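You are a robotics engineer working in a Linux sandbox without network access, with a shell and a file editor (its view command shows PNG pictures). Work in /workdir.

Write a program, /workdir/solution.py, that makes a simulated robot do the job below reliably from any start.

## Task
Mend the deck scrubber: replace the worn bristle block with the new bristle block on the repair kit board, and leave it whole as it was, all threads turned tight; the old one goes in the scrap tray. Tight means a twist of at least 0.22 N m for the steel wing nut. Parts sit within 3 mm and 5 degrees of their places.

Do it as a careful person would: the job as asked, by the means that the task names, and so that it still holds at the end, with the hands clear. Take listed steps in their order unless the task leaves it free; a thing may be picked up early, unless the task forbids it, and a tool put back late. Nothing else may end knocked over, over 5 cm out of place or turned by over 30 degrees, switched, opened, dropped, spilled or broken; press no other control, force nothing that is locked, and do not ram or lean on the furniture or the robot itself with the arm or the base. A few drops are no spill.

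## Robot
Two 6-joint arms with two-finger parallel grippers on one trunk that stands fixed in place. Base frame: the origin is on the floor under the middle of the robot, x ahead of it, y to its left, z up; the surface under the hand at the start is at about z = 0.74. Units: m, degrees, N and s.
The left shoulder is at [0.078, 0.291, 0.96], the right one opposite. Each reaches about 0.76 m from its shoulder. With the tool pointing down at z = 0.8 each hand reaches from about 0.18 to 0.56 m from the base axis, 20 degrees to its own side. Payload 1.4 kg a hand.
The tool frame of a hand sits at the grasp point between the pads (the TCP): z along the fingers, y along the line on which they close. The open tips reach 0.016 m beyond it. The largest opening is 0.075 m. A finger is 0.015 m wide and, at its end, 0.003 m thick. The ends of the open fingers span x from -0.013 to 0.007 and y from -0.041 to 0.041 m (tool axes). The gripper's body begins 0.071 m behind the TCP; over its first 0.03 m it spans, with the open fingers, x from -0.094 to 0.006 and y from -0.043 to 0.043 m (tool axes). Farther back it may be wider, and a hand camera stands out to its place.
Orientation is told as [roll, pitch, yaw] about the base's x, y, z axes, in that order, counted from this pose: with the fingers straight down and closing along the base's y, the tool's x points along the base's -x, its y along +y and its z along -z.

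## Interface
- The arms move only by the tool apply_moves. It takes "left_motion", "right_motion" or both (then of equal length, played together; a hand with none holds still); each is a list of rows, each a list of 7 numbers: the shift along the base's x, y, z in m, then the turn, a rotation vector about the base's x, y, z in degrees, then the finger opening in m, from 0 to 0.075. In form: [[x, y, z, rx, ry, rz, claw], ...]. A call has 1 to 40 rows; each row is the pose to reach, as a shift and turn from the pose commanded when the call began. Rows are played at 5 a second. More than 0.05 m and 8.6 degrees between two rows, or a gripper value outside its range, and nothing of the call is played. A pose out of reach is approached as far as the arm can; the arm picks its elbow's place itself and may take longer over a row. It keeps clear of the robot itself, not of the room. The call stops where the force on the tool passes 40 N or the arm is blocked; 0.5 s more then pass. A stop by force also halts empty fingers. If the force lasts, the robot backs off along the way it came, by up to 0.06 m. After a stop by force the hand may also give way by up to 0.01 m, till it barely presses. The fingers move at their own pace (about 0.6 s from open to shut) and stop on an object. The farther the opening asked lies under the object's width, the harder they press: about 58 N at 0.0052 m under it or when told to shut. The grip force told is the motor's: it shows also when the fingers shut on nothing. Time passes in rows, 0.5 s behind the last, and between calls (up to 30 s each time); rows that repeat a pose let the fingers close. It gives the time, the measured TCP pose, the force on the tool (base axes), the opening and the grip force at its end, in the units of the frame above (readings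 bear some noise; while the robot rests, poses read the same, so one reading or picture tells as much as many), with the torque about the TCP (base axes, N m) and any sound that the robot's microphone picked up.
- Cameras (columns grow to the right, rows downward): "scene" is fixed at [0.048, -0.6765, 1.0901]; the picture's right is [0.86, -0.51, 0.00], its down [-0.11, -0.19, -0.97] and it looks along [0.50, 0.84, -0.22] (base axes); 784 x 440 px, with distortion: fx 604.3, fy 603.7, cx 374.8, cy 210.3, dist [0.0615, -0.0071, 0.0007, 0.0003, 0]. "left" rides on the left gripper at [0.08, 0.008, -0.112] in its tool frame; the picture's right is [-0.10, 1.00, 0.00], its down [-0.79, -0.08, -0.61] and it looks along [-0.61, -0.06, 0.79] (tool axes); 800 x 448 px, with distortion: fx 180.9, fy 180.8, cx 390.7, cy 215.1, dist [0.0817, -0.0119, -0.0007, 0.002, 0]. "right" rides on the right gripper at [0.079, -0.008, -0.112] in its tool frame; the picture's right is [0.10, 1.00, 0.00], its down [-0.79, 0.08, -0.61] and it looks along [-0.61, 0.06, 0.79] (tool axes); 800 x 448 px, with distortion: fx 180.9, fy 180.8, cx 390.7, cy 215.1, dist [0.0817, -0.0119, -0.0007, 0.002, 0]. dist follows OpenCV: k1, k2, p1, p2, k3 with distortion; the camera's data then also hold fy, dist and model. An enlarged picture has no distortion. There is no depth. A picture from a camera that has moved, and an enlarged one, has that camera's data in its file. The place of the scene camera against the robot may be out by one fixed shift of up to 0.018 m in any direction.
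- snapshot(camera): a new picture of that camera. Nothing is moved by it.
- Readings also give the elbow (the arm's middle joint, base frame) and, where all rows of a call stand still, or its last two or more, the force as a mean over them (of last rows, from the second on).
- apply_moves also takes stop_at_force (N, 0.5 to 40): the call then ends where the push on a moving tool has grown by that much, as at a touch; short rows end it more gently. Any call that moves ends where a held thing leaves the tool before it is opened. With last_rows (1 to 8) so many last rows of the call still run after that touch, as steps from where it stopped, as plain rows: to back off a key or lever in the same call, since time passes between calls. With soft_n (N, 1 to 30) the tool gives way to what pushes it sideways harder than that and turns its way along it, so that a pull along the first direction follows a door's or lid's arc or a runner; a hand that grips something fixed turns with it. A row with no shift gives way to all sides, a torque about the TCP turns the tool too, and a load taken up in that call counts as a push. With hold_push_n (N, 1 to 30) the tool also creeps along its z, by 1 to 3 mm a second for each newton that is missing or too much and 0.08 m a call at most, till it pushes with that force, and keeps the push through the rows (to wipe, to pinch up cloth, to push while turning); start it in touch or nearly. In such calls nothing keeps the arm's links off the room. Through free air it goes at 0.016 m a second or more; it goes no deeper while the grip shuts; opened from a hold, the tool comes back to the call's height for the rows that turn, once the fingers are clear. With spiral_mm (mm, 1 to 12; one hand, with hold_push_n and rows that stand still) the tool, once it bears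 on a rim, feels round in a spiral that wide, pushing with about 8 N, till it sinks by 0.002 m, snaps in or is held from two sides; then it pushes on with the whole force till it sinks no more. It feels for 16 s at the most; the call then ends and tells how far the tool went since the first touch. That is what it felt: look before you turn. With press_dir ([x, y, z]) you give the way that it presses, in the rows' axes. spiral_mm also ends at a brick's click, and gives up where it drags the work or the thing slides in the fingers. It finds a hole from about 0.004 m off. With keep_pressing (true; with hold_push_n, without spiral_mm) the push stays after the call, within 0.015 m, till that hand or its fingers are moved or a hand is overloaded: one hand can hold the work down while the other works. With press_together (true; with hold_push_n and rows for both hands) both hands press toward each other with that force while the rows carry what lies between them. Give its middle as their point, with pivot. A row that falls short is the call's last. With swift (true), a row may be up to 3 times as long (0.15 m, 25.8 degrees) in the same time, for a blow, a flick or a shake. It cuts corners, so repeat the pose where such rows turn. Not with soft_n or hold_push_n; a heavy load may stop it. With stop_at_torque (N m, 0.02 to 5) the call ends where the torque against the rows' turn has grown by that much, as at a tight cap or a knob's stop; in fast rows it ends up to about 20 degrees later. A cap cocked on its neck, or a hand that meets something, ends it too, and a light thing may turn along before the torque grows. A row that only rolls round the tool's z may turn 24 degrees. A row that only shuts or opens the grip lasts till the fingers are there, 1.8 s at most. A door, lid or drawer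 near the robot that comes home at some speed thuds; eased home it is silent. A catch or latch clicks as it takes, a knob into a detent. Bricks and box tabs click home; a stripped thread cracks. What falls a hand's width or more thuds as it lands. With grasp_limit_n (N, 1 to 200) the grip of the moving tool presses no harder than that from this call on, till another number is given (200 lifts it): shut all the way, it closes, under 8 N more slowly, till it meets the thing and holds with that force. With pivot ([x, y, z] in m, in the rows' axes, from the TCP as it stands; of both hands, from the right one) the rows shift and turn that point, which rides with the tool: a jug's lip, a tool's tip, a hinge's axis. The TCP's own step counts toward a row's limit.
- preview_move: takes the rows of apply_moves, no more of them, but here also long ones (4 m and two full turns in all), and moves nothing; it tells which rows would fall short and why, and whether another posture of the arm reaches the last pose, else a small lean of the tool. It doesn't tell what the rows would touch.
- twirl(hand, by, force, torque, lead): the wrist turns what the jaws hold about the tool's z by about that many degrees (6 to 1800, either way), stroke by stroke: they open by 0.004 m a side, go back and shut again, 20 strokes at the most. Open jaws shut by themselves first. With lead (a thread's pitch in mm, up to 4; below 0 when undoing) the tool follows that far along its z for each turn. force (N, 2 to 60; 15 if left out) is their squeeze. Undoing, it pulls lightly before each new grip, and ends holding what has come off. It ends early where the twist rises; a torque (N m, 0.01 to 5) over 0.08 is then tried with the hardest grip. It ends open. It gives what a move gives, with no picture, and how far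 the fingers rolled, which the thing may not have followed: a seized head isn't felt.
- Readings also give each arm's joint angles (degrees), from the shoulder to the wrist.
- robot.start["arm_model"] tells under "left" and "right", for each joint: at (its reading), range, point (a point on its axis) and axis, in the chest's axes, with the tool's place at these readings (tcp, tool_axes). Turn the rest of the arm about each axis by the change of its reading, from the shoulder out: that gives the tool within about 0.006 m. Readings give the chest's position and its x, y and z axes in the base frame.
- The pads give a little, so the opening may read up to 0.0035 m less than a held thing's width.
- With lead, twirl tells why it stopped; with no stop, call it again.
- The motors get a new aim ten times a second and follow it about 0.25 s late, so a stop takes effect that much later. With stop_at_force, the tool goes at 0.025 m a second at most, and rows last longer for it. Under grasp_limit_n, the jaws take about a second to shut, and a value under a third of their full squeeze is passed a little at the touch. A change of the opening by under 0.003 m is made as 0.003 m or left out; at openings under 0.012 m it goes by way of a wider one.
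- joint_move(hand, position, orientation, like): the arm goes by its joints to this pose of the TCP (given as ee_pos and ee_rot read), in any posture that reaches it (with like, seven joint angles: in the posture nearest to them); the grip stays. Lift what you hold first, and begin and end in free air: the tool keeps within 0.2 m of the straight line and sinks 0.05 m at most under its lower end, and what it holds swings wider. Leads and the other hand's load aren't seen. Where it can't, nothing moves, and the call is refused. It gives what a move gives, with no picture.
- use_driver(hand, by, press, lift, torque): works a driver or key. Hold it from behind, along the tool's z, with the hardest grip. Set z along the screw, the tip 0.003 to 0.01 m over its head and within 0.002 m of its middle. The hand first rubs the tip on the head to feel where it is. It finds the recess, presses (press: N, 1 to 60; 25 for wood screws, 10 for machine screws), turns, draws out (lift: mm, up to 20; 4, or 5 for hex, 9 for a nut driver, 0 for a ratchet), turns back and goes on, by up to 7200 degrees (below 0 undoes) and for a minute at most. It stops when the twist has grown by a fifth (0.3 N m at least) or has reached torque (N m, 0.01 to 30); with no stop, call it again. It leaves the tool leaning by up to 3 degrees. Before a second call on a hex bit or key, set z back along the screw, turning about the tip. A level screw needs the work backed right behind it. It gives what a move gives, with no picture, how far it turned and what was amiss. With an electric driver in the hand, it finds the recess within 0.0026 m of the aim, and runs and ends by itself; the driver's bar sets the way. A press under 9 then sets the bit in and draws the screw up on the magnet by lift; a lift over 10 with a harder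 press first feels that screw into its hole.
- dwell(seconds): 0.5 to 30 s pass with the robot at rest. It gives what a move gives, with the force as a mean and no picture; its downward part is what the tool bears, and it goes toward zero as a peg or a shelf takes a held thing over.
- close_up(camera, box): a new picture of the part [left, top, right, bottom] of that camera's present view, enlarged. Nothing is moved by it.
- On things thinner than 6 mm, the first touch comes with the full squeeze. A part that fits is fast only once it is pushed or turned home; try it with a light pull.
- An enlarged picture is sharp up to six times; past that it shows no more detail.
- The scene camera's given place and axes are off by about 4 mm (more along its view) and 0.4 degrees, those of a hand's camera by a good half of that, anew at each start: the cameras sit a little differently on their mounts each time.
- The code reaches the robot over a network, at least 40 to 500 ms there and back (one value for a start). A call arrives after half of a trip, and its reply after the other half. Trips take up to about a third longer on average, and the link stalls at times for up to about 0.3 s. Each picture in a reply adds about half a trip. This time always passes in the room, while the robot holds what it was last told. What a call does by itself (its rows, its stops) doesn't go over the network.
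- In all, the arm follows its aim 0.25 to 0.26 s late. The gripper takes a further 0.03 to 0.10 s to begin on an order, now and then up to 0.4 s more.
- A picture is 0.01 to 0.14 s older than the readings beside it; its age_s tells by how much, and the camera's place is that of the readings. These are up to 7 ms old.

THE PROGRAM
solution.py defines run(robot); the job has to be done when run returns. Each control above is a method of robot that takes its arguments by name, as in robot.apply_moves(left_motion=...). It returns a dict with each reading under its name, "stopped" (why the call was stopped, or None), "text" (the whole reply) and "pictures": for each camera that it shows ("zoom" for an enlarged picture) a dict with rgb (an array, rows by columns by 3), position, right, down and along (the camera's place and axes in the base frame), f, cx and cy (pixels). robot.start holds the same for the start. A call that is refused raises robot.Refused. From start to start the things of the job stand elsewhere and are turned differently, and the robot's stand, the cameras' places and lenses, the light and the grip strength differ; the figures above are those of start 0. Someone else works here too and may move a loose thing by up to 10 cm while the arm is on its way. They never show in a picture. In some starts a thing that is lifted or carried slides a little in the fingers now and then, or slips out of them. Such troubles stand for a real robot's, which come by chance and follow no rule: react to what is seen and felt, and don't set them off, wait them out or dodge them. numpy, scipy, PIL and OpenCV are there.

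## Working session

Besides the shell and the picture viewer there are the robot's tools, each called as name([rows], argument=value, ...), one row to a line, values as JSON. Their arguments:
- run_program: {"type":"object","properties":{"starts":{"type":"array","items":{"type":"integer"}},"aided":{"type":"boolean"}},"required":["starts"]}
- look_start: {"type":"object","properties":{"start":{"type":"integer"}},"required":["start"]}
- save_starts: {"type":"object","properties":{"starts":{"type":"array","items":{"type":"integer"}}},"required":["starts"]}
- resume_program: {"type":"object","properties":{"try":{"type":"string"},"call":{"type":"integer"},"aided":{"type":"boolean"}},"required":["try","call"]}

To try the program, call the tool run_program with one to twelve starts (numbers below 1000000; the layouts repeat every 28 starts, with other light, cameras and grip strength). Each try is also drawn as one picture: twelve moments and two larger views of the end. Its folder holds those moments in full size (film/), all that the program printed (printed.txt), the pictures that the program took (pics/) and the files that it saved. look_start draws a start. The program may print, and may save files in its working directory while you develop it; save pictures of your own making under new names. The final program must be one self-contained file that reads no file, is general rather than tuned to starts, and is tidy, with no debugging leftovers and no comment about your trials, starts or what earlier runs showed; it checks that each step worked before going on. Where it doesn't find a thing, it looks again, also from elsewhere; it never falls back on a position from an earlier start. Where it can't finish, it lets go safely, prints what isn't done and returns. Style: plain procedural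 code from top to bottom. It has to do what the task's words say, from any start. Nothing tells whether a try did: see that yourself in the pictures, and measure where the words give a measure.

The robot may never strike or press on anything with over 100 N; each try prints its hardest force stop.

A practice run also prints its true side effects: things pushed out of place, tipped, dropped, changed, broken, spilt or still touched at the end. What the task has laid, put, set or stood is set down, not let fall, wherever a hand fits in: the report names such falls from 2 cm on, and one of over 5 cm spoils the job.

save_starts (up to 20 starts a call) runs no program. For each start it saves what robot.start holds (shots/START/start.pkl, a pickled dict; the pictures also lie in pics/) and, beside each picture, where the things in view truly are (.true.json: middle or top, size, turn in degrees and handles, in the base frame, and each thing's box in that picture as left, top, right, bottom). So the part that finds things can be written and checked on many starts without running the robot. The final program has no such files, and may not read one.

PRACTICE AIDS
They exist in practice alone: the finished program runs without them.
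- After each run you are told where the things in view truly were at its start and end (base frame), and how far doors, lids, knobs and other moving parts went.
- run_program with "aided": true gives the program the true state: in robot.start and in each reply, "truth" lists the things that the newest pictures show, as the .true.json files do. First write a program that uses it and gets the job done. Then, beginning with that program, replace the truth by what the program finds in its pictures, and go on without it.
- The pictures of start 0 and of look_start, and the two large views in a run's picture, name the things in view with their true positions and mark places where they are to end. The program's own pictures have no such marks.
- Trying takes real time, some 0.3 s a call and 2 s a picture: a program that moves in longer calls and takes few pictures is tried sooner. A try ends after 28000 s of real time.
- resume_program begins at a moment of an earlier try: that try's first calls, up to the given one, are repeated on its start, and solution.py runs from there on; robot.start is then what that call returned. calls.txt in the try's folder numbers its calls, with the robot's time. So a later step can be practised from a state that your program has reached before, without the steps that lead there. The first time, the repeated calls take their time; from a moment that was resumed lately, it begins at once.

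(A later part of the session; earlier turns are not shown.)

```bash
cd /workdir/dev/s; cat d_arm.py e_find.py
```

```text
# ---------------------------------------------------------------- the hands: where they truly are, and moving them
# All goals are true tool poses in the holder's frame. Each hand learns from its own camera by how much its joints
# read wrong and where the holder stands (its `belief`: six joint offsets, then the holder's x, y, z and yaw).

DRIFT, SEEING_NOISE = np.array([0, 0, 0, 0.1, 0.1, 0.2, 1, 1, 1, 0.05]), np.array([0.3] * 3 + [0.15] * 3)


def read_pose(hand):
    reply = hand.job.reply
    R = Rotation.from_euler('xyz', reply[hand.name + '_ee_rot'], degrees=True).as_matrix() @ DOWN
    return pose(R, np.array(reply[hand.name + '_ee_pos']) * 1000)


def new_hand(job, name, side):
    hand = SimpleNamespace(name=name, side=side, job=job, arm=arm_model(job.reply, name), belief=np.zeros(10), trim=np.zeros(6),
                           doubt=np.diag(np.square([0, 1.5, 1.5, 3, 3, 3, 0, 0, 0, 0])), mount=None, load=None, claw=75.0, lost=True)
    hand.command = hand.aim = hand.goal = read_pose(hand)
    hand.last_seen = angles(hand)
    return hand


def angles(hand):
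    return np.array(hand.job.reply[hand.name + '_joint angles'])[JOINTS]


def opening(hand):
    return hand.job.reply[hand.name + '_gripper_width'] * 1000


def holder_frame(hand):
    return place(*hand.belief[6:])


def true_pose(hand, belief=None):
    belief = hand.belief if belief is None else belief
    error = inverse(forward(hand.arm, angles(hand))[0]) @ forward(hand.arm, angles(hand) + belief[:6])[0]
    return inverse(place(*belief[6:])) @ read_pose(hand) @ error


def learn(hand, seen):
    """One step of a Kalman filter, from a tool pose that was seen."""
    hand.doubt += np.diag((DRIFT * (1 + np.linalg.norm(angles(hand) - hand.last_seen) / 50)) ** 2)
    hand.last_seen, before = angles(hand), hand.belief
    for _ in range(3):
        now = true_pose(hand)
        J = np.array([difference(now, true_pose(hand, hand.belief + step)) for step in np.eye(10) * 0.01]).T / 0.01
        gain = hand.doubt @ J.T @ np.linalg.inv(J @ hand.doubt @ J.T + np.diag(SEEING_NOISE ** 2))
        hand.belief = before + gain @ (difference(now, seen) + J @ (hand.belief - before))
    hand.doubt = hand.doubt - gain @ J @ hand.doubt


def reachable(hand, *goals):
    """Whether the arm gets to all these goals with its elbow bent and its joints clear of their stops."""
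    limits = hand.arm.limits + hand.belief[:6, None] + np.outer([2, 2, 24, 2, 2, 1.5], [1, -1])
    wanted = [holder_frame(hand) @ goal for goal in goals]
    seeds = [np.r_[hand.arm.rest[:5], np.clip(hand.side * attitude(T)[5] + 30, -100, 100)] for T in wanted]
    return all(backward(hand.arm, T, seed, limits)[1] < 0.5 for T, seed in zip(wanted, seeds))


def play(hand, poses, **options):
    """Play a list of commanded poses. Tells whether the robot stopped early."""
    job = hand.job
    for first in range(0, len(poses), 40):
        options[hand.name + '_motion'] = [[*map(float, difference(hand.command, T) / (1000, 1000, 1000, 1, 1, 1)), hand.claw / 1000]
                                          for T in poses[first:first + 40]]
        job.reply = job.robot.apply_moves(**options)
        hand.command = poses[first:first + 40][-1]
        raw(hand)  # DBG
        stopped = job.reply['stopped'] or 'out of reach' in job.reply['text']
        if stopped:
            hand.command = hand.aim = read_pose(hand)
            hand.goal, hand.trim = true_pose(hand), np.zeros(6)
        if hand.load:
            hand.load.pose = true_pose(hand) @ hand.held
            if opening(hand) < hand.width / 2:
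                lost, hand.load = hand.load, None
                raise lose(lost, 'slipped out of the fingers')
        if stopped:
            return True
    return False


def move(hand, *goals, step=10, turn=6, **options):
    """Go through the goals in rows of at most `step` mm and `turn` degrees."""
    joints, last, poses = angles(hand) + hand.belief[:6], hand.command, []
    for hand.goal in goals:
        wanted = holder_frame(hand) @ hand.goal
        joints = backward(hand.arm, wanted, joints, hand.arm.limits + [-10, 10])[0]
        hand.aim = wanted @ inverse(forward(hand.arm, joints)[0]) @ forward(hand.arm, joints - hand.belief[:6])[0]
        leg = difference(last, moved(hand.aim, hand.trim))
        count = int(max(1, np.ceil(np.linalg.norm(leg[:3]) / step - 0.05), np.ceil(np.linalg.norm(leg[3:]) / turn - 0.05)))
        poses += [moved(last, leg * (k + 1) / count) for k in range(count)]
        last = poses[-1]
    return play(hand, poses, **options)


def way(hand, start, goal, leg=np.inf):
    """Poses that take the fingertips straight from start to goal; the fins never swing past the robot's side."""
    frame = holder_frame(hand)
    a, b = attitude(frame @ start), attitude(frame @ goal)
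    count = int(max(np.linalg.norm((b - a)[:3]) // leg, np.linalg.norm((b - a)[3:]) // 7.5)) + 1
    return [inverse(frame) @ from_attitude(a + (b - a) * (k + 1) / count) for k in range(count)]


def travel(hand, *goals):
    """Go through free air, and back again if something is in the way."""
    hand.trim = np.zeros(6)
    for goal in goals:
        start = true_pose(hand)
        move(hand, *way(hand, start, goal), step=35, turn=8)
        miss = difference(true_pose(hand), goal)
        if np.linalg.norm(miss[:3]) > 18 or np.linalg.norm(miss[3:]) > 7:
            note('BLOCKED', miss, hand.job.reply['text'][:200].replace('\n', ' '))  # DBG
            move(hand, *way(hand, hand.goal, start), step=35, turn=8)
            raise Trouble('the %s hand does not get where it has to go' % hand.name)


def lifted(hand, T, height):
    """The tool pose T with the fingertips at this height at least, and nearer to the shoulder if the reach asks for it."""
    T = raised(T, max(0, height - carry(T, FINGERTIP)[2]))
    back = (carry(inverse(holder_frame(hand)), hand.arm.points[0]) - T[:3, 3])[:2]
    return next((near for near in (place(*back * share) @ T for share in np.arange(0, 0.2, 0.015)) if reachable(hand, near)), T)


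def rise(hand):
    if carry(true_pose(hand), FINGERTIP)[2] < 85:
        travel(hand, lifted(hand, true_pose(hand), 95))


def fly(hand, goal):
    """Go to a goal by a way that leads over everything on the board."""
    if np.linalg.norm(difference(true_pose(hand), goal) / (20, 20, np.inf, 15, 15, 15)) > 1:
        rise(hand)
        travel(hand, lifted(hand, goal, 90))
    travel(hand, goal)


def park(hand):
    """Take a hand up and back to its own side."""
    goal = inverse(holder_frame(hand)) @ tool((300, 330 * hand.side, 960), 0, 10)
    if np.linalg.norm(difference(true_pose(hand), goal)) > 30:
        rise(hand)
        travel(hand, goal)


def jaws(hand, claw, force=200):
    hand.claw = claw
    play(hand, [hand.command] * 3, grasp_limit_n=force)
    return opening(hand)


def shortfall(hand):
    """By how much the soft joints miss their aim, along the holder's axes."""
    return difference(read_pose(hand), hand.aim)[:3] @ holder_frame(hand)[:3, :3]


def correct(hand, gain):
    """Make up for the shortfall in later moves."""
    hand.trim += gain * np.clip(difference(read_pose(hand), hand.aim), -5, 5)


def settle(hand, goal, within=0.6):
    """Creep up on a goal in free air."""
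    for _ in range(6):
        move(hand, goal)
        if np.linalg.norm(shortfall(hand) * (1, 1, 0.4)) < within:
            return
        correct(hand, 0.4)


def descend(hand, goal):
    """Come down on a goal in stages, each of which corrects the one before. Tells whether the hand got there."""
    for height, gain in ((11, 0.8), (0, 0.8), (0, 0.6), (0, 0.6)):
        correct(hand, gain)
        move(hand, raised(goal, height), step=5)
        above = true_pose(hand)[2, 3] - goal[2, 3]
        if height == 0 and not 2 < above < 5:
            break
    note('   descend', difference(true_pose(hand), goal)[:3])  # DBG
    return above < 3


def grasp(hand, goal, width, force=200):
    """Come down around a thing and shut the fingers. If they don't meet its width, open them and go back up."""
    claw, hover = hand.claw, hand.goal
    if descend(hand, goal) and abs(jaws(hand, 0, force) - width) < 1.8:
        return True
    show(hand, 'MISSED')  # DBG
    jaws(hand, claw)
    travel(hand, hover)
    return False


def release(hand, claw, height):
    hand.load = None
    jaws(hand, claw)
    move(hand, raised(hand.goal, height))


# ---------------------------------------------------------------- looking

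def new_part(job, name, shape, T, fixed=False):
    """A thing on the board with its pose in the holder's frame; a fixed one sits in the holder and helps to find it."""
    job.parts[name] = SimpleNamespace(name=name, shape=shape, pose=T, fixed=fixed, lost=False)
    return job.parts[name]


def lose(part, what):
    part.lost, part.fixed = True, False
    return Trouble('the %s %s' % (part.name, what))


def picture(hand, box):
    view = dict(hand.job.robot.close_up(camera=hand.name, box=box)['pictures']['zoom'])
    view['frame'] = (inverse(camera_pose(view)) @ read_pose(hand) if hand.mount is None else hand.mount) @ inverse(true_pose(hand))
    return view


def calibrate(hand):
    """Find the open fingertips against the bare table, which tells how the camera sits on its mount."""
    for y in (190, 100, 280):
        travel(hand, tool((410, y * hand.side, 945), 0, 25))
        view = picture(hand, TIP_VIEW)
        guesses = [guess for distance in (4, 8) for guess in around(view['frame'] @ true_pose(hand), distance)]
        mount, score = best_fit(view, finger_shape(opening(hand)), guesses, [], (40, 24, 14, 8, 5, 3, 2), (4, 4, 4, 0.1, 0.1, 0.1))
        note('mount', hand.name, untwist(inverse(view['frame'] @ true_pose(hand)) @ mount), score)  # DBG
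        if score > 0.24:
            hand.mount = mount
            return
    raise Trouble('the %s camera does not show its fingers' % hand.name)


def hand_screens(hand, without=None):
    """What rides with the hand and hides the view."""
    load = [(hand.load.shape, hand.mount @ hand.held)] if hand.load and hand.load is not without else []
    return [(finger_shape(opening(hand), 1.5), hand.mount)] + load


def screens(hand, view, without):
    """Everything known that may hide a part from this hand's camera."""
    parts = [part for part in hand.job.parts.values() if part is not without and part is not hand.load and not part.lost]
    return [(part.shape, view['frame'] @ part.pose) for part in parts] + hand_screens(hand, without)


def assembly(job):
    return [body for part in job.parts.values() if part.fixed for body in transformed(part.shape, part.pose)]


def register(hand, view, frame, far):
    """Fit the holder and all that sits in it; from far off first along with the board, which it stands a little loose on."""
    fixed, fingers = assembly(hand.job), hand_screens(hand)
    loose = [(part.shape, part.pose) for part in hand.job.parts.values() if not (part.fixed or part.lost or part is hand.load)]
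    if far:
        frame = fit(view, fixed + BOARD, frame, fingers, (20, 12, 7), riders=[item for item in loose if item[0] is not hand.job.parts['board'].shape])[0]
    return fit(view, fixed, frame, fingers, (5, 3, 2, 2) if far else (7, 5, 3, 2, 2), riders=loose)


def align(hand, view):
    """Bring the view and the hand's belief into line with how the holder shows in the view. Tells whether it does show."""
    fits = [register(hand, view, view['frame'], False)]
    for guess in around(view['frame'], 5) + around(view['frame'], 11)[1:]:
        fits.append(register(hand, view, guess, True))
        frame, score, count = max(fits, key=lambda found: found[1])
        if len(fits) >= 3 and score > 0.47:
            break
    note('look', hand.name, difference(true_pose(hand), inverse(frame) @ hand.mount), np.array([f[1] for f in fits]), count)  # DBG
    view['score'] = score  # DBG
    if score > 0.4 and count > 100:
        view['frame'] = frame
        learn(hand, inverse(frame) @ hand.mount)
    record(hand, view)  # DBG
    return view['frame'] is frame


def look(hand, box=WORK_VIEW):
    """A picture of the holder from where the hand is."""
    view = picture(hand, box)
    if not align(hand, view):
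        hand.lost = True
        raise Trouble('the %s hand has lost sight of the holder' % hand.name)
    return view


def find_holder(hand):
    """Look for the holder from high up, by its colours and then by its edges."""
    job = hand.job
    for x, y in ((430, 100), (370, 20), (440, 200), (330, 160)):
        travel(hand, inverse(holder_frame(hand)) @ tool((x, y * hand.side, 965), 0, 10))
        view, fingers = picture(hand, WIDE_VIEW), hand_screens(hand)
        T = inverse(holder_frame(hand)) @ place(x + 30, 0, BOARD_LEVEL)
        for reach, step, turns in ((200, 10, range(-90, 91, 6)), (15, 3, range(-8, 9, 2))):
            T, merit = search(view, assembly(job), T, fingers, reach, step, turns)
        T = holder_frame(hand) @ T
        note('holder', hand.name, T[:3, 3], heading(T), merit)  # DBG
        hand.belief[6:] = *T[:3, 3], heading(T)
        hand.doubt[6:, 6:] += np.diag(np.square([20, 20, 5, 4]))
        view['frame'] = hand.mount @ inverse(true_pose(hand))
        if merit > 0.1 and align(hand, view):
            hand.lost = False
            return view
    raise Trouble('the scrubber is nowhere to be seen')


def brass(view, slot):
    """How much of a slot shows bright new bristles."""
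    points = [(x, slot + y, 52) for x in range(25, 66, 10) for y in (-8, 0, 8)]
    return lookup(tint(view, 'gold'), project(view, carry(view['frame'], points))).mean()


def see(hand, view, part, guesses, spread, reaches=(10, 6, 3, 2)):
    """Fit a part to a view. Gives its pose and the score of the fit."""
    T, score = best_fit(view, part.shape, [view['frame'] @ guess for guess in guesses], screens(hand, view, part), reaches, spread)
    T = inverse(view['frame']) @ T
    note('see', part.name, untwist(T), score)  # DBG
    record(hand, view, part.name, {part.name: T}, score)  # DBG
    return T, score
```

```bash
cd /workdir/dev/s; cat f0_carry.py f1_nut.py
```

```text
# ---------------------------------------------------------------- carrying

def take(hand, part, grip, box, spread, put_away=None):
    """Note that the hand holds a part by this grip, how to see it there, and how to get rid of it after a mishap."""
    hand.load, hand.width, hand.grip, hand.held, part.fixed = part, opening(hand), grip, inverse(grip), False
    hand.box, hand.spread, hand.put_away = box, spread, put_away


def holding(hand, T):
    """The tool pose that has the held part at T."""
    return T @ inverse(hand.held)


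def see_load(hand):
    """Measure how the part sits in the fingers; it may have slid down or swung about them."""
    part, view, now = hand.load, picture(hand, hand.box), true_pose(hand)
    T, score = see(hand, view, part, around(now @ hand.held, 2), hand.spread)
    if score < 0.5:
        swings = [place(*FINGERTIP) @ pose(rotation([0, angle, 0])) @ place(*np.negative(FINGERTIP)) for angle in (-15, 0, 15)]
        guesses = [raised(now @ swing @ hand.held, -drop) for swing in swings for drop in (0, 5, 10, 16)]
        T, score = see(hand, view, part, [T] + guesses, hand.spread)
    if score < 0.3:
        raise Trouble('the %s does not show in the fingers' % part.name)
    note('   held', part.name, untwist(inverse(now @ hand.held) @ T), 'all', untwist(hand.grip @ inverse(now) @ T), 'w', opening(hand), 'at', T[:3, 3], score)  # DBG
    if score > 0.43:
        hand.held = inverse(now) @ T
    part.pose = now @ hand.held


def check_grip(hand):
    """A part that has slid far in the fingers cannot be fitted; it has to be put down and taken anew."""
    if abs(opening(hand) - hand.width) > 1.2 or np.abs(untwist(hand.grip @ hand.held) / (9, 9, 9, 15, 15, 15)).max() > 1:
        raise Trouble('the %s has slid in the fingers' % hand.load.name)


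def level(T, height):
    return place(*T[:2, 3], height, heading(T))


def lift(hand, height, over_holder=True):
    """Raise the held part, level, until all of it is about this high; under a load the joints trail by a good deal."""
    part, goal = hand.load, level(hand.load.pose, height)
    corners = np.vstack([body.points for body in part.shape])
    for _ in range(5):
        move(hand, holding(hand, goal), step=4)
        if over_holder:
            look(hand)
        see_load(hand)
        if carry(part.pose, corners)[:, 2].min() > height - 3.5:
            return
        correct(hand, 0.7)
    raise Trouble('the %s does not come up' % part.name)


def haul(hand, *places):
    """Carry the held part through these poses in short legs, with an eye on it, and go back a leg if it meets something."""
    part = hand.load
    for T in places:
        legs = [leg @ hand.held for leg in way(hand, holding(hand, level(part.pose, T[2, 3])), holding(hand, T), 30)]
        for number, leg in enumerate(legs, 1 - len(legs)):
            before = hand.goal
            if move(hand, holding(hand, leg), step=15) or np.linalg.norm(shortfall(hand)[:2]) > 10:
                show(hand, 'MET')  # DBG
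                move(hand, before)
                raise Trouble('the %s has met something on its way' % part.name)
            correct(hand, 0.3)
            if number % 2 == 0:
                see_load(hand)


def lower(hand):
    """Go down until the held part bears on something."""
    pushes = []
    for _ in range(22):
        stopped = move(hand, raised(hand.goal, -3))
        pushes.append(hand.job.reply[hand.name + '_ft_force'][2])
        if stopped or pushes[-1] > max(pushes[0], 0) + 7 or difference(read_pose(hand), hand.command)[2] < -5:
            break
    show(hand, 'lowered %s' % pushes)  # DBG


def set_down(hand, spot, claw):
    part = hand.load
    hand.trim[2], hand.put_away = 0, None
    move(hand, holding(hand, raised(spot, 4)), step=5)
    lower(hand)
    note('   set down', part.name, untwist(part.pose))  # DBG
    part.pose = level(part.pose, spot[2, 3])
    release(hand, claw, 60)


def let_go(hand):
    """After a mishap: put away what the hand holds, or at least put it down, then open the hand and take it up."""
    with suppress(Trouble):
        if hand.load and hand.put_away:
            hand.put_away(hand.job)
    with suppress(Trouble):
        if hand.load:
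            hand.load.lost, hand.trim[2] = True, 0
            lower(hand)
    hand.load = None
    if hand.claw == 0:
        jaws(hand, min(opening(hand) + 10, 75))
    with suppress(Trouble):
        rise(hand)


# ---------------------------------------------------------------- the wing nut
# Its angle is that of the wing which points to the blocks, and grows as it is undone.

PITCH, NUT_FREE, NUT_HEIGHT, WING, HUB = 1.25, 35.5, 45, 2.8, 15.4
THREAD, WING_TORQUE, HUB_TORQUE = 2200, 0.75, {1: 1.5, -1: 1.15}
ON_STUD_SPREAD, NUT_GRIP = (1.5, 1.5, 2, 0.1, 0.1, 10), tool((0, -14, 12), -90, 10)


def wing_grip(job, angle):
    """The near wing between the fingertips; the hand can go right round the stud like this."""
    return place(*job.nut_middle, yaw=angle) @ tool((-14, 0, 12), 0, job.nut_lean)


def hub_grip(job, angle):
    """The hub between the fingertips, so that they drive the wings like a fork."""
    return place(*job.nut_middle, yaw=angle) @ tool((-2, 0, 2), 0, 40, at=TIP_CORNER)


def choose_nut_hand(job):
    for job.nut_lean in (7, 10, 13, 16):
        for hand in job.hands:
            if reachable(hand, *[raised(wing_grip(job, angle), 12) for angle in (-98, -45, 0, 45, 78)]):
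                return hand
    raise Trouble('the wing nut is out of reach')


def note_nut_on_stud(job, height, angle):
    job.nut_middle, job.nut_angle, job.turned, job.effort = np.array([0, 0, height], float), angle, 0, None
    wind_to(job, angle)


def wind_to(job, angle):
    """Note that the nut has turned to this angle."""
    job.turned += angle - job.nut_angle
    job.nut_middle[2] = np.clip(job.nut_middle[2] + (angle - job.nut_angle) * PITCH / 360, NUT_SEAT, NUT_FREE)
    job.nut_angle = angle
    job.parts['wing nut'].pose = place(z=job.nut_middle[2], yaw=angle + 90)


def see_wings(job, hand):
    """Look at the nut on the stud. Tells by how much its angle differs from what was thought."""
    nut, view = job.parts['wing nut'], look(hand)
    T = see(hand, view, nut, [nut.pose @ place(yaw=turn) for turn in range(0, 180, 12)], ON_STUD_SPREAD, (6, 4, 3, 2))[0]
    T, score = see(hand, view, nut, around(T, 1.5) + [T @ place(yaw=-7), T @ place(yaw=7)], ON_STUD_SPREAD, (4, 3, 2, 2))
    if score < 0.35 or np.linalg.norm(T[:2, 3]) > 5:
        raise Trouble('the wing nut does not show on the stud')
    change = wrap(heading(T) - heading(nut.pose), 180)
    job.nut_middle += (T[:3, 3] - (0, 0, 1) - job.nut_middle) * (0.7, 0.7, 0.25)
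    wind_to(job, job.nut_angle + change)
    return change


def hand_angle(T):
    return wrap(heading(T) + 180)


def resistance(hand, sense):
    return -sense * hand.job.reply[hand.name + '_moment'][2]


def grip_nut(job, sense):
    """Grip the nut for a stroke: by a wing, or if that has just stalled and there is room for it, by the hub."""
    hand = job.nut_hand

    def choice():
        job.nut_angle = wrap(job.nut_angle + 8 + 10 * sense, 180) - 8 - 10 * sense
        return hub_grip if job.effort == 'stalled' and -63 < sense * job.nut_angle < 20 else wing_grip

    for _ in range(6):
        grip = choice()
        hand.claw = 22 if grip is hub_grip else 13
        travel(hand, raised(grip(job, min(job.nut_angle, 83)), 24))
        change = see_wings(job, hand)
        if abs(change) < 10 and choice() is grip and grasp(hand, grip(job, min(job.nut_angle, 83)), HUB if grip is hub_grip else WING):
            hand.width = opening(hand)
            return grip
    raise Trouble('the fingers do not get hold of the wing nut')


def wind(job, grip, end, limit):
    """Turn the hand about the stud to `end`. Tells whether the nut withstood the torque `limit`, or pried the fingers apart."""
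    hand = job.nut_hand
    sense, wary = np.sign(end - hand_angle(hand.goal)), 0
    trail = []  # DBG
    while sense * (end - hand_angle(hand.goal)) > 1:
        angle = hand_angle(hand.goal)
        if wary <= 0 and abs(resistance(hand, sense)) < 0.3 * limit and abs(end - angle) > 20:
            rows = np.linspace(angle, end, int(abs(end - angle) / (6 if grip is wing_grip else 3)) + 2)[1:]
            wary = 3 * move(hand, *[grip(job, row) for row in rows], stop_at_torque=0.33 * limit)
        elif move(hand, grip(job, angle + np.clip(end - angle, -2.5, 2.5))):
            return True
        else:
            wary -= 1
        trail.append('%.0f:%.0f/%.2f/%.1f%s' % (hand_angle(hand.goal), hand_angle(true_pose(hand)), resistance(hand, sense), opening(hand), job.reply.get('sound') or ''))  # DBG
        pried = grip is wing_grip and opening(hand) > hand.width + 1.1
        if resistance(hand, sense) > (0.25 if pried else limit):
            note('stroke STALL', grip.__name__, 'from', job.nut_angle, 'turned', job.turned, 'level', job.nut_middle, 't', job.reply['time'], ' '.join(trail))  # DBG
            return True
    note('stroke', grip.__name__, 'from', job.nut_angle, 'turned', job.turned, 'level', job.nut_middle, 't', job.reply['time'], ' '.join(trail))  # DBG
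    return False


def holds_fast(job):
    """A tight nut withstands the way back too, unlike one that has caught on a block. It is then turned tight again."""
    hand = job.nut_hand
    angle, reached = hand_angle(hand.goal), resistance(hand, -1)
    return wind(job, wing_grip, angle + 27, max(0.7 * reached, 0.35)) and wind(job, wing_grip, angle - 10, WING_TORQUE)


def stroke(job, sense):
    """Grip the nut, turn it on and let go. Tells whether it is tight.

    Near their seat the wings may catch on the corners of the blocks, and then need the stronger grip."""
    hand = job.nut_hand
    grip, tight = grip_nut(job, sense), False
    if grip is wing_grip:
        stalled = wind(job, grip, 90 * sense - 8, WING_TORQUE)
        tight = sense < 0 and stalled and job.effort and job.nut_angle - hand_angle(hand.goal) < 30 and holds_fast(job)
        job.effort = 'stalled' if stalled else None
    else:
        wind(job, grip, job.nut_angle + sense * min(65, 65 - sense * job.nut_angle), HUB_TORQUE[sense])
        job.effort = 'forced'
    reached = hand_angle(true_pose(hand))
    wind_to(job, reached if grip is wing_grip else reached - sense * min(20, abs(reached - job.nut_angle)))
    hand.goal = grip(job, reached)
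    release(hand, 22 if grip is hub_grip else 13, 24)
    return tight


def unscrew(job):
    """Turn the nut until its thread has run out and its wings stand along the bar."""
    fly(job.nut_hand, raised(wing_grip(job, -90), 50))
    see_wings(job, job.nut_hand)
    for _ in range(45):
        if job.turned > THREAD + 70 and abs(wrap(job.nut_angle - 85, 180)) < 12:
            return
        stroke(job, 1)
    raise Trouble('the wing nut does not come loose')


def tighten(job):
    fly(job.nut_hand, raised(wing_grip(job, 80), 50))
    see_wings(job, job.nut_hand)
    for _ in range(45):
        if stroke(job, -1):
            note('TIGHT angle', job.nut_angle, 'turned', job.turned, 'level', job.nut_middle)  # DBG
            return
    raise Trouble('the wing nut does not get tight')


def on_stud(nut):
    return np.linalg.norm(nut.pose[:2, 3]) < 3 and nut.pose[2, 3] < STUD_TOP - 0.9


def pick_nut(job):
    """Take the nut by its far wing, which leaves it in the camera's sight, and lift it higher than the stud."""
    hand, nut = job.nut_hand, job.parts['wing nut']
    hand.claw = 13
    for height in (50, 24, 24, 24):
        nut.pose = place(*nut.pose[:3, 3], wrap(heading(nut.pose), 180))
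        fly(hand, raised(nut.pose @ NUT_GRIP, height))
        guesses = [guess @ place(yaw=turn) for guess in around(nut.pose, 3) for turn in (-12, 0, 12)]
        T, score = see(hand, look(hand), nut, guesses, (4, 4, 0.3, 0.1, 0.1, 10))
        if score < 0.4:
            raise Trouble('the wing nut is not where it was')
        nut.pose = level(T, nut.pose[2, 3])
        if height < 50 and grasp(hand, nut.pose @ NUT_GRIP, WING):
            take(hand, nut, NUT_GRIP, TIP_VIEW, (3, 3, 3, 3, 3, 3))
            lift(hand, NUT_HEIGHT)
            hand.put_away = lay_nut_aside
            return
    raise Trouble('the fingers do not get hold of the wing nut')


def lay_nut_aside(job):
    hand, nut = job.nut_hand, job.parts['wing nut']
    spot = place(-25, 60, PLATE_TOP) if job.slot < 0 else place(-68, 170, 0)
    lift(hand, NUT_HEIGHT)
    haul(hand, place(-25, nut.pose[1, 3], NUT_HEIGHT), level(spot, 34))
    set_down(hand, spot, 13)


def take_nut_off(job):
    if on_stud(job.parts['wing nut']):
        unscrew(job)
        checkpoint(job, 'unscrew')  # DBG
        job.turned -= 200
        pick_nut(job)
        lay_nut_aside(job)


def set_nut_on_stud(job):
    hand, nut = job.nut_hand, job.parts['wing nut']
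    over = place(z=STUD_TOP + 4)
    pick_nut(job)
    haul(hand, place(-25, 0, NUT_HEIGHT), place(z=NUT_HEIGHT))
    for _ in range(4):
        check_grip(hand)
        for _ in range(3):
            settle(hand, holding(hand, over), 0.4)
            look(hand)
            see_load(hand)
            if np.linalg.norm(nut.pose[:2, 3]) < 0.7:
                break
        move(hand, holding(hand, place(z=NUT_FREE - 2)), step=1.5)
        look(hand)
        see_load(hand)
        if on_stud(nut):
            note_nut_on_stud(job, NUT_FREE, heading(nut.pose) + 90)
            return release(hand, 13, 24)
        lift(hand, NUT_HEIGHT)
    raise Trouble('the wing nut does not go onto the stud')


def put_nut_back(job):
    if not on_stud(job.parts['wing nut']):
        set_nut_on_stud(job)
        checkpoint(job, 'nut_on')  # DBG
    tighten(job)
```

```bash
cd /workdir/dev/s; cat f2_bar.py f3_blocks.py
```

```text
# ---------------------------------------------------------------- the clamp bar
# In its place the blocks leave room for the fingers only at its ends, and it is too heavy to be carried by one end.
# So its left end is raised over the stud and swung out about the right pin; there it can be taken by its middle.
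# A stance is the bar's swing and pitch about that pin, and the lean of the fingers against the bar, which pivots between them.

BAR_MIDDLE, BAR_WIDTH, BAR_HEIGHT, BAR_SPREAD = tool((0, 0, 3.5), -90, 15), 21.5, 41, (5, 5, 5, 4, 8, 4)
END_PINCH, PAD = (0, 118, 7), (0.5, 0, 13.5)
SWING, OVER_STUD, RESTING, SLANTED, UPRIGHT = 20, 13, -3.5, 38, 20


def swung(swing, pitch):
    return place(0, -PIN_Y, BAR_SEAT, swing) @ pose(rotation([pitch, 0, 0])) @ place(0, PIN_Y)


def end_grip(lean):
    return tool(END_PINCH, -90, lean, at=PAD)


def stance_of(bar):
    along = bar.pose[:3, 1]
    swing = np.degrees(np.arctan2(-along[0], along[1]))
    return np.array([swing, np.degrees(np.arcsin(along[2])), SLANTED if swing < 12 else UPRIGHT])


def unrolled(bar):
    swing, pitch, _ = stance_of(bar)
    return place(*bar.pose[:3, 3], swing) @ pose(rotation([pitch, 0, 0]))


def on_pin(bar):
    x, y, z = carry(bar.pose, (0, -PIN_Y, 0))
    return np.hypot(x, y + PIN_Y) < 6 and z < 29.5


def in_place(bar):
    return np.abs(carry(bar.pose, [(0, -PIN_Y, 0), (0, PIN_Y, 0)]) - [(0, -PIN_Y, BAR_SEAT), (0, PIN_Y, BAR_SEAT)]).max() < 6


def note_bar(bar, T):
    bar.pose, bar.lost = T @ place(yaw=180 * (T[1, 1] < 0)), False
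    bar.fixed = in_place(bar)
    if bar.fixed:
        bar.pose = swung(0, 0)


def see_bar(job, height=70):
    hand, bar = job.left, job.parts['clamp bar']
    bar.fixed = False
    fly(hand, lifted(hand, raised(unrolled(bar) @ BAR_MIDDLE, height), 0))
    T, score = see(hand, look(hand), bar, around(bar.pose, 5), BAR_SPREAD, (14, 8, 5, 3, 2))
    if score < 0.55:
        raise lose(bar, 'is not where it was')
    note_bar(bar, T)


def find_bar(job):
    hand, bar = job.left, job.parts['clamp bar']
    for x, y in ((-30, 0), (-60, 70), (-30, -70)):
        fly(hand, lifted(hand, tool((x, y, 150), -90, 20), 0))
        view = picture(hand, WIDE_VIEW)
        align(hand, view)
        hiding, guesses = screens(hand, view, bar), []
        for height in (0, 15, 30):
            T = search(view, BAR, place(x, y, height), hiding, 150, 6, range(-90, 90, 6))[0]
            T = search(view, BAR, T, hiding, 12, 2, range(-6, 7, 2))[0]
            guesses += [T @ pose(rotation([pitch, 0, 0])) for pitch in (-8, 0, 8)]
        T, score = see(hand, view, bar, guesses, (10, 10, 15, 8, 10, 5), (14, 8, 5, 3, 2))
        if score > 0.5:
            return note_bar(bar, T)
    raise Trouble('the clamp bar is nowhere to be seen')


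def take_bar_end(job):
    """Take the bar's end so lightly that its other end stays down. Gives the stance in which it was taken."""
    hand, bar = job.left, job.parts['clamp bar']
    stance = stance_of(bar)
    goal, hand.claw = raised(unrolled(bar) @ end_grip(stance[2]), 0 if bar.fixed else -1 - 11 * abs(bar.pose[2, 0])), 33
    for height in (60, 24, 24, 24):
        fly(hand, raised(goal, height))
        look(hand)
        if height < 60 and grasp(hand, goal, BAR_WIDTH, 22):
            show(hand, 'bar end %s' % untwist(bar.pose))  # DBG
            take(hand, bar, end_grip(stance[2]), WORK_VIEW, BAR_SPREAD)
            return stance
    raise Trouble('the fingers do not get hold of the clamp bar')


def guide_bar(job, first, last, step):
    """Lead the held end of the bar about the right pin, from one stance to another."""
    hand = job.left
    slide = np.linalg.norm(carry(true_pose(hand), PAD) - (0, -PIN_Y, BAR_SEAT)) - END_PINCH[1] - PIN_Y
    stances = np.linspace(first, last, 2 if first is last else 5)[1:]
    hand.held = inverse(end_grip(last[2]))
    stopped = move(hand, *[swung(swing, pitch) @ place(y=np.clip(slide, -3, 2)) @ end_grip(lean) for swing, pitch, lean in stances], step=step, turn=3)
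    show(hand, 'guide %s %.1f' % (np.array(last), slide))  # DBG
    if stopped or np.linalg.norm(shortfall(hand)[:2]) > 10:
        raise Trouble('the clamp bar does not swing freely')


def hold_bar_at(job, stance):
    look(job.left)
    for _ in range(2):
        guide_bar(job, stance, stance, 4)
        correct(job.left, 0.45)


def swing_bar(job, swing):
    """Raise the bar's left end higher than the stud and swing it to this angle. Gives the stance it then has."""
    stance = take_bar_end(job)
    high, there = (stance[0], OVER_STUD, SLANTED), (swing, OVER_STUD, SLANTED)
    guide_bar(job, stance, high, 4)
    hold_bar_at(job, high)
    for first, last in zip(np.linspace(high, there, 4), np.linspace(high, there, 4)[1:]):
        guide_bar(job, first, last, 8)
    return there


def swing_bar_out(job):
    hand = job.left
    guide_bar(job, swing_bar(job, SWING), (SWING, RESTING + 1, UPRIGHT), 5)
    hand.trim[2] = 0
    lower(hand)
    release(hand, 35, 30)
    job.parts['clamp bar'].pose = swung(SWING, RESTING) @ pose(rotation([0, -9, 0]))


def swing_bar_in(job):
    hand, bar = job.left, job.parts['clamp bar']
    high, half, low = swing_bar(job, 0), (0, 6, SLANTED), (0, -0.8, SLANTED)
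    for _ in range(3):
        for above, below in ((high, half), (half, low)):
            hold_bar_at(job, above)
            guide_bar(job, above, below, 3)
        if bar.pose[2, 3] < BAR_SEAT + 6:
            bar.pose = swung(0, 0)
            return release(hand, 30, 50)
        guide_bar(job, low, high, 4)
    raise Trouble('the clamp bar does not go down over the stud')


def pick_bar(job):
    """Take the bar by its middle and lift it higher than the pins."""
    hand, bar = job.left, job.parts['clamp bar']
    hand.claw = 35
    for _ in range(3):
        see_bar(job, 24)
        if grasp(hand, unrolled(bar) @ BAR_MIDDLE, BAR_WIDTH):
            take(hand, bar, BAR_MIDDLE, LOW_VIEW, BAR_SPREAD, lay_bar_aside)
            see_load(hand)
            return lift(hand, BAR_HEIGHT)
    raise Trouble('the fingers do not get hold of the clamp bar')


def lay_bar_aside(job):
    hand, spot = job.left, place(-77, 0, 0)
    if hand.load.pose[2, 3] < BAR_HEIGHT - 3:
        lift(hand, BAR_HEIGHT)
    haul(hand, level(spot, BAR_HEIGHT))
    set_down(hand, spot, 35)


def hang_bar_on_pin(job):
    hand, bar = job.left, job.parts['clamp bar']
    over = swung(SWING, 0)
    pick_bar(job)
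    haul(hand, level(over, BAR_HEIGHT))
    for _ in range(4):
        check_grip(hand)
        for _ in range(4):
            settle(hand, holding(hand, level(over, 38)))
            look(hand)
            see_load(hand)
            miss = carry(bar.pose, (0, -PIN_Y, 0)) - (0, -PIN_Y, 38)
            note('   hole', miss)  # DBG
            if np.linalg.norm(miss * (1, 1, 0.25)) < 1.3:
                break
        move(hand, holding(hand, raised(over, 3)), step=2)
        look(hand)
        see_load(hand)
        if on_pin(bar):
            move(hand, holding(hand, swung(SWING, RESTING)), step=3)
            release(hand, 35, 40)
            bar.pose = swung(SWING, RESTING) @ pose(rotation([0, -9, 0]))
            return
        lift(hand, BAR_HEIGHT)
    raise Trouble('the clamp bar does not go onto its pin')


def take_bar_off(job):
    bar = job.parts['clamp bar']
    if bar.lost:
        find_bar(job)
    if not bar.fixed:
        see_bar(job)
    if on_pin(bar) and stance_of(bar)[0] < SWING - 3:
        swing_bar_out(job)
        see_bar(job)
    if carry(bar.pose, (0, -PIN_Y, 0))[0] > -55 or bar.pose[2, 3] > 5:
        pick_bar(job)
        lay_bar_aside(job)


def put_bar_back(job):
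    bar = job.parts['clamp bar']
    if bar.lost:
        find_bar(job)
    see_bar(job)
    if not on_pin(bar):
        hang_bar_on_pin(job)
        see_bar(job)
    if on_pin(bar) and not in_place(bar):
        swing_bar_in(job)
        see_bar(job)
    if not in_place(bar):
        raise Trouble('the clamp bar is not in its place')


# ---------------------------------------------------------------- the bristle blocks

LEANS = (20, 25, 30, 35, 40, 45)
BLOCK_WIDTH, BLOCK_LENGTH, BLOCK_SPREAD, HELD_SPREAD = 32.2, 58.6, (5, 5, 6, 1, 1, 8), (4, 3, 4, 3, 5, 3)
MOUTH_X, CLEAR_X, WORN_HEIGHT, NEW_HEIGHT = -31, -54, 45, 27


def block_grip(yaw, lean):
    return tool((9, 0, 15.5), yaw, lean)


def in_slot(job, x, z=0):
    return place(x, job.slot, PLATE_TOP + z)


def entered(job, block):
    """Whether a block lies in the slot or at its mouth."""
    x, y, z = block.pose[:3, 3]
    return x > MOUTH_X - 6 and abs(y - job.slot) < 8 and z < PLATE_TOP + 9 and abs(heading(block.pose)) < 15


def take_block_in_slot(job, hand, block):
    grips = (block_grip(0, lean) for lean in LEANS)
    grip = next((grip for grip in grips if reachable(hand, *[in_slot(job, x, z) @ grip for x in (SEATED_X, CLEAR_X) for z in (0, 55)])), None)
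    if grip is None:
        raise Trouble('the slot is out of reach')
    hand.claw = 41
    for height in (60, 24, 24, 24):
        fly(hand, raised(block.pose @ grip, height))
        view = look(hand)
        if not block.fixed:
            block.pose = see(hand, view, block, around(block.pose, 3), (6, 2, 1, 1, 1, 3))[0]
        if height < 60 and grasp(hand, block.pose @ grip, BLOCK_WIDTH, 18):
            take(hand, block, grip, WORK_VIEW, HELD_SPREAD)
            hand.held = inverse(true_pose(hand)) @ block.pose
            return
    raise Trouble('the fingers do not get hold of the %s' % block.name)


def slide(job, hand, x, z):
    """Slide the held block along its slot, and ease off if it jams."""
    before = hand.goal
    stopped = move(hand, holding(hand, in_slot(job, x, z)), step=4)
    show(hand, 'slide %d' % x)  # DBG
    if stopped or abs(shortfall(hand)[0]) > 13:
        move(hand, before)
        raise Trouble('the %s jams in the slot' % hand.load.name)


def draw_out(job, hand):
    """Draw the held block out of the slot and clear of the holder."""
    block = hand.load
    for x, z in ((14, 0.5), (-6, 2), (MOUTH_X, 4)):
        if x < block.pose[0, 3]:
            slide(job, hand, x, z)
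            correct(hand, 0.4)
    jaws(hand, 0)
    for _ in range(4):
        look(hand)
        see_load(hand)
        if block.pose[0, 3] < -24:
            return move(hand, holding(hand, in_slot(job, CLEAR_X, 12)))
        correct(hand, 0.4)
        slide(job, hand, MOUTH_X, 2)
    raise Trouble('the %s does not slide out' % block.name)


def locate_tray(job):
    hand, tray = job.left, job.parts['scrap tray']
    for x, y in ((20, 200), (-60, 160), (20, 300)):
        fly(hand, tool((x, y, 170), -heading(holder_frame(hand)), 15))
        view = picture(hand, WIDE_VIEW)
        T = tray.pose
        for reach, step, turns in ((150, 10, range(-90, 90, 15)), (12, 2, range(-12, 13, 3))):
            T, merit = search(view, TRAY, T, screens(hand, view, tray), reach, step, turns)
        note('tray', untwist(T), merit)  # DBG
        record(hand, view, 'tray', {tray.name: T}, merit)  # DBG
        if merit > 0.4:
            tray.pose = place(*T[:3, 3], wrap(heading(T), 180))
            return
    raise Trouble('the scrap tray is nowhere to be seen')


def lay_in_tray(job):
    hand, tray = job.left, job.parts['scrap tray']
    lift(hand, WORN_HEIGHT, hand.load.pose[1, 3] < 80)
    if hand.load.pose[1, 3] < 150:
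        haul(hand, place(CLEAR_X, 165, WORN_HEIGHT))
    haul(hand, level(tray.pose, WORN_HEIGHT - 3))
    set_down(hand, raised(tray.pose, TRAY_FLOOR), 48)


def scrap_worn_block(job):
    hand, worn = job.left, job.parts['worn block']
    locate_tray(job)
    if not entered(job, worn):
        raise Trouble('the worn block is lost')
    take_block_in_slot(job, hand, worn)
    draw_out(job, hand)
    hand.put_away = lay_in_tray
    lay_in_tray(job)


def see_block(hand, view, block, reach):
    """Find the new block within `reach` of where it was, by its colours and then by its edges."""
    hiding, T = screens(hand, view, block), block.pose
    if reach > 30:
        T = search(view, block.shape, T, hiding, reach, 8, range(0, 360, 20))[0]
    T, merit = max((search(view, block.shape, T @ place(yaw=flip), hiding, 22, 2, range(-24, 25, 6)) for flip in (0, 180)), key=lambda found: found[1])
    T, score = see(hand, view, block, around(T, 2.5), BLOCK_SPREAD, (8, 5, 3, 2))
    note('   merit', merit)  # DBG
    if merit > 0.25 and score > 0.35:
        block.pose, block.lost = T, False
    return block.pose is T


def find_new_block(job):
    hand = job.right
    block = job.parts.get('new block') or new_part(job, 'new block', NEW_BLOCK, place(20, -220))
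    for x, y in ((10, -200), (-60, -200), (10, -300), (70, -150)):
        fly(hand, tool((x, y, 175), -heading(holder_frame(hand)) / 2, 25))
        view = picture(hand, WIDE_VIEW)
        align(hand, view)
        block.pose = place(x, y)
        if see_block(hand, view, block, 160):
            return
    raise Trouble('the new block is nowhere to be seen')


def has_room(job, goal, claw, part):
    """Whether the open hand and its camera keep off the table and all other parts."""
    fingers = np.vstack([body.points for body in finger_shape(claw)])
    body = [(x, y, z) for x in (-94, -40, 6) for y in (-43, 0, 43) for z in (-71, -100)]
    camera = [(x, y, z) for x in (40, 70, 98) for y in (-28, 0, 28) for z in (-95, -130)]
    points = carry(goal, np.vstack([fingers, body, camera]))
    solids = [body for other in job.parts.values() if other is not part for body in transformed(other.shape, other.pose)]
    return points[:, 2].min() > part.pose[2, 3] + 4 and all(
        (points @ body.planes[:, :3].T + body.planes[:, 3]).max(1).min() > 4 for body in solids)


def plan_block_grip(job):
    """A grip on the new block, and where to take it: to the slot if that grip serves, else to be set down better turned."""
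    hand, block = job.right, job.parts['new block']
    grips = [(yaw, lean) for lean in LEANS for yaw in (0, 180, 90, -90)
             if reachable(hand, *[raised(block.pose @ block_grip(yaw, lean), z) for z in (0, 55)])
             and has_room(job, block.pose @ block_grip(yaw, lean), 72 if yaw % 180 else 48, block)]
    for yaw, lean in grips:
        if yaw == 0 and reachable(hand, *[in_slot(job, x, 5) @ block_grip(0, lean) for x in (SEATED_X, CLEAR_X)]):
            return yaw, lean, None
    for turn in sorted(range(-150, 151, 15), key=abs):
        spot = place(-38, -205, 0, turn)
        for yaw, lean in grips:
            if reachable(hand, spot @ block_grip(yaw, lean), raised(spot, 55) @ block_grip(yaw, lean)) and has_room(
                    job, spot @ block_grip(yaw, lean), 72 if yaw % 180 else 48, block):
                return yaw, lean, spot
    raise Trouble('the new block is out of reach')


def pick_new_block(job):
    """Take the new block and lift it. Tells whether this grip serves for the slot."""
    hand, block = job.right, job.parts['new block']
    for _ in range(3):
        yaw, lean, spot = plan_block_grip(job)
        note('plan', yaw, lean, None if spot is None else heading(spot))  # DBG
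        grip, hand.claw = block_grip(yaw, lean), 72 if yaw % 180 else 48
        for height in (90, 52):
            before = block.pose
            fly(hand, raised(block.pose @ grip, height))
            if not see_block(hand, picture(hand, WORK_VIEW), block, 0):
                find_new_block(job)
            if np.linalg.norm(difference(before, block.pose)) > 20:
                break
        else:
            correct(hand, 0.8)
            move(hand, raised(block.pose @ grip, 28), step=8)
            if grasp(hand, block.pose @ grip, BLOCK_LENGTH if yaw % 180 else BLOCK_WIDTH):
                take(hand, block, grip, WORK_VIEW, HELD_SPREAD, stand_new_block)
                job.stand = place(-38, -205) if spot is None else spot
                see_load(hand)
                lift(hand, NEW_HEIGHT, False)
                return spot is None
    raise Trouble('the fingers do not get hold of the new block')


def stand_new_block(job):
    """Stand the new block on the board beside the holder."""
    hand, block = job.right, job.parts['new block']
    if entered(job, block):
        draw_out(job, hand)
    if block.pose[1, 3] > -150 and block.pose[0, 3] < -35:
        haul(hand, place(CLEAR_X, -180, NEW_HEIGHT))
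    haul(hand, level(job.stand, NEW_HEIGHT))
    set_down(hand, job.stand, min(75, hand.width + 14))


def bring_to_slot(job):
    hand, block = job.right, job.parts['new block']
    for y, box in ((min(block.pose[1, 3], -185), None), (-150, WIDE_VIEW), (job.slot, WORK_VIEW)):
        haul(hand, place(CLEAR_X, y, NEW_HEIGHT))
        check_grip(hand)
        if box:
            look(hand, box)
    for x, z in ((CLEAR_X + 10, 8), (MOUTH_X, 5)):
        settle(hand, holding(hand, in_slot(job, x, z)), 0.8)
        look(hand)
        see_load(hand)
        check_grip(hand)
    move(hand, holding(hand, in_slot(job, MOUTH_X, -1)), step=2)
    jaws(hand, 0, 15)


def push_home(job):
    hand, block = job.right, job.parts['new block']
    for x in (-20, -10, 0, 15, 30):
        if x > block.pose[0, 3]:
            slide(job, hand, x, -1)
    move(hand, holding(hand, in_slot(job, SEATED_X + 10, -1)), step=4)
    show(hand, 'home')  # DBG
    look(hand)
    see_load(hand)
    hand.goal = true_pose(hand)
    release(hand, 41, 60)
    T, score = see(hand, look(hand), block, around(block.pose, 2), (4, 1, 1, 1, 1, 1))
    if score < 0.35 or np.abs(T[:3, 3] - in_slot(job, SEATED_X)[:3, 3] - (0.5, 0, 0)).max() > 2:
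        raise Trouble('the new block is not home')
    block.pose, block.fixed, block.lost = in_slot(job, SEATED_X), True, False


def fit_new_block(job):
    block = job.parts.get('new block')
    if block and entered(job, block):
        take_block_in_slot(job, job.right, block)
        return push_home(job)
    find_new_block(job)
    for _ in range(4):
        if pick_new_block(job):
            bring_to_slot(job)
            return push_home(job)
        stand_new_block(job)
    raise Trouble('the new block cannot be turned to face the slot')
```

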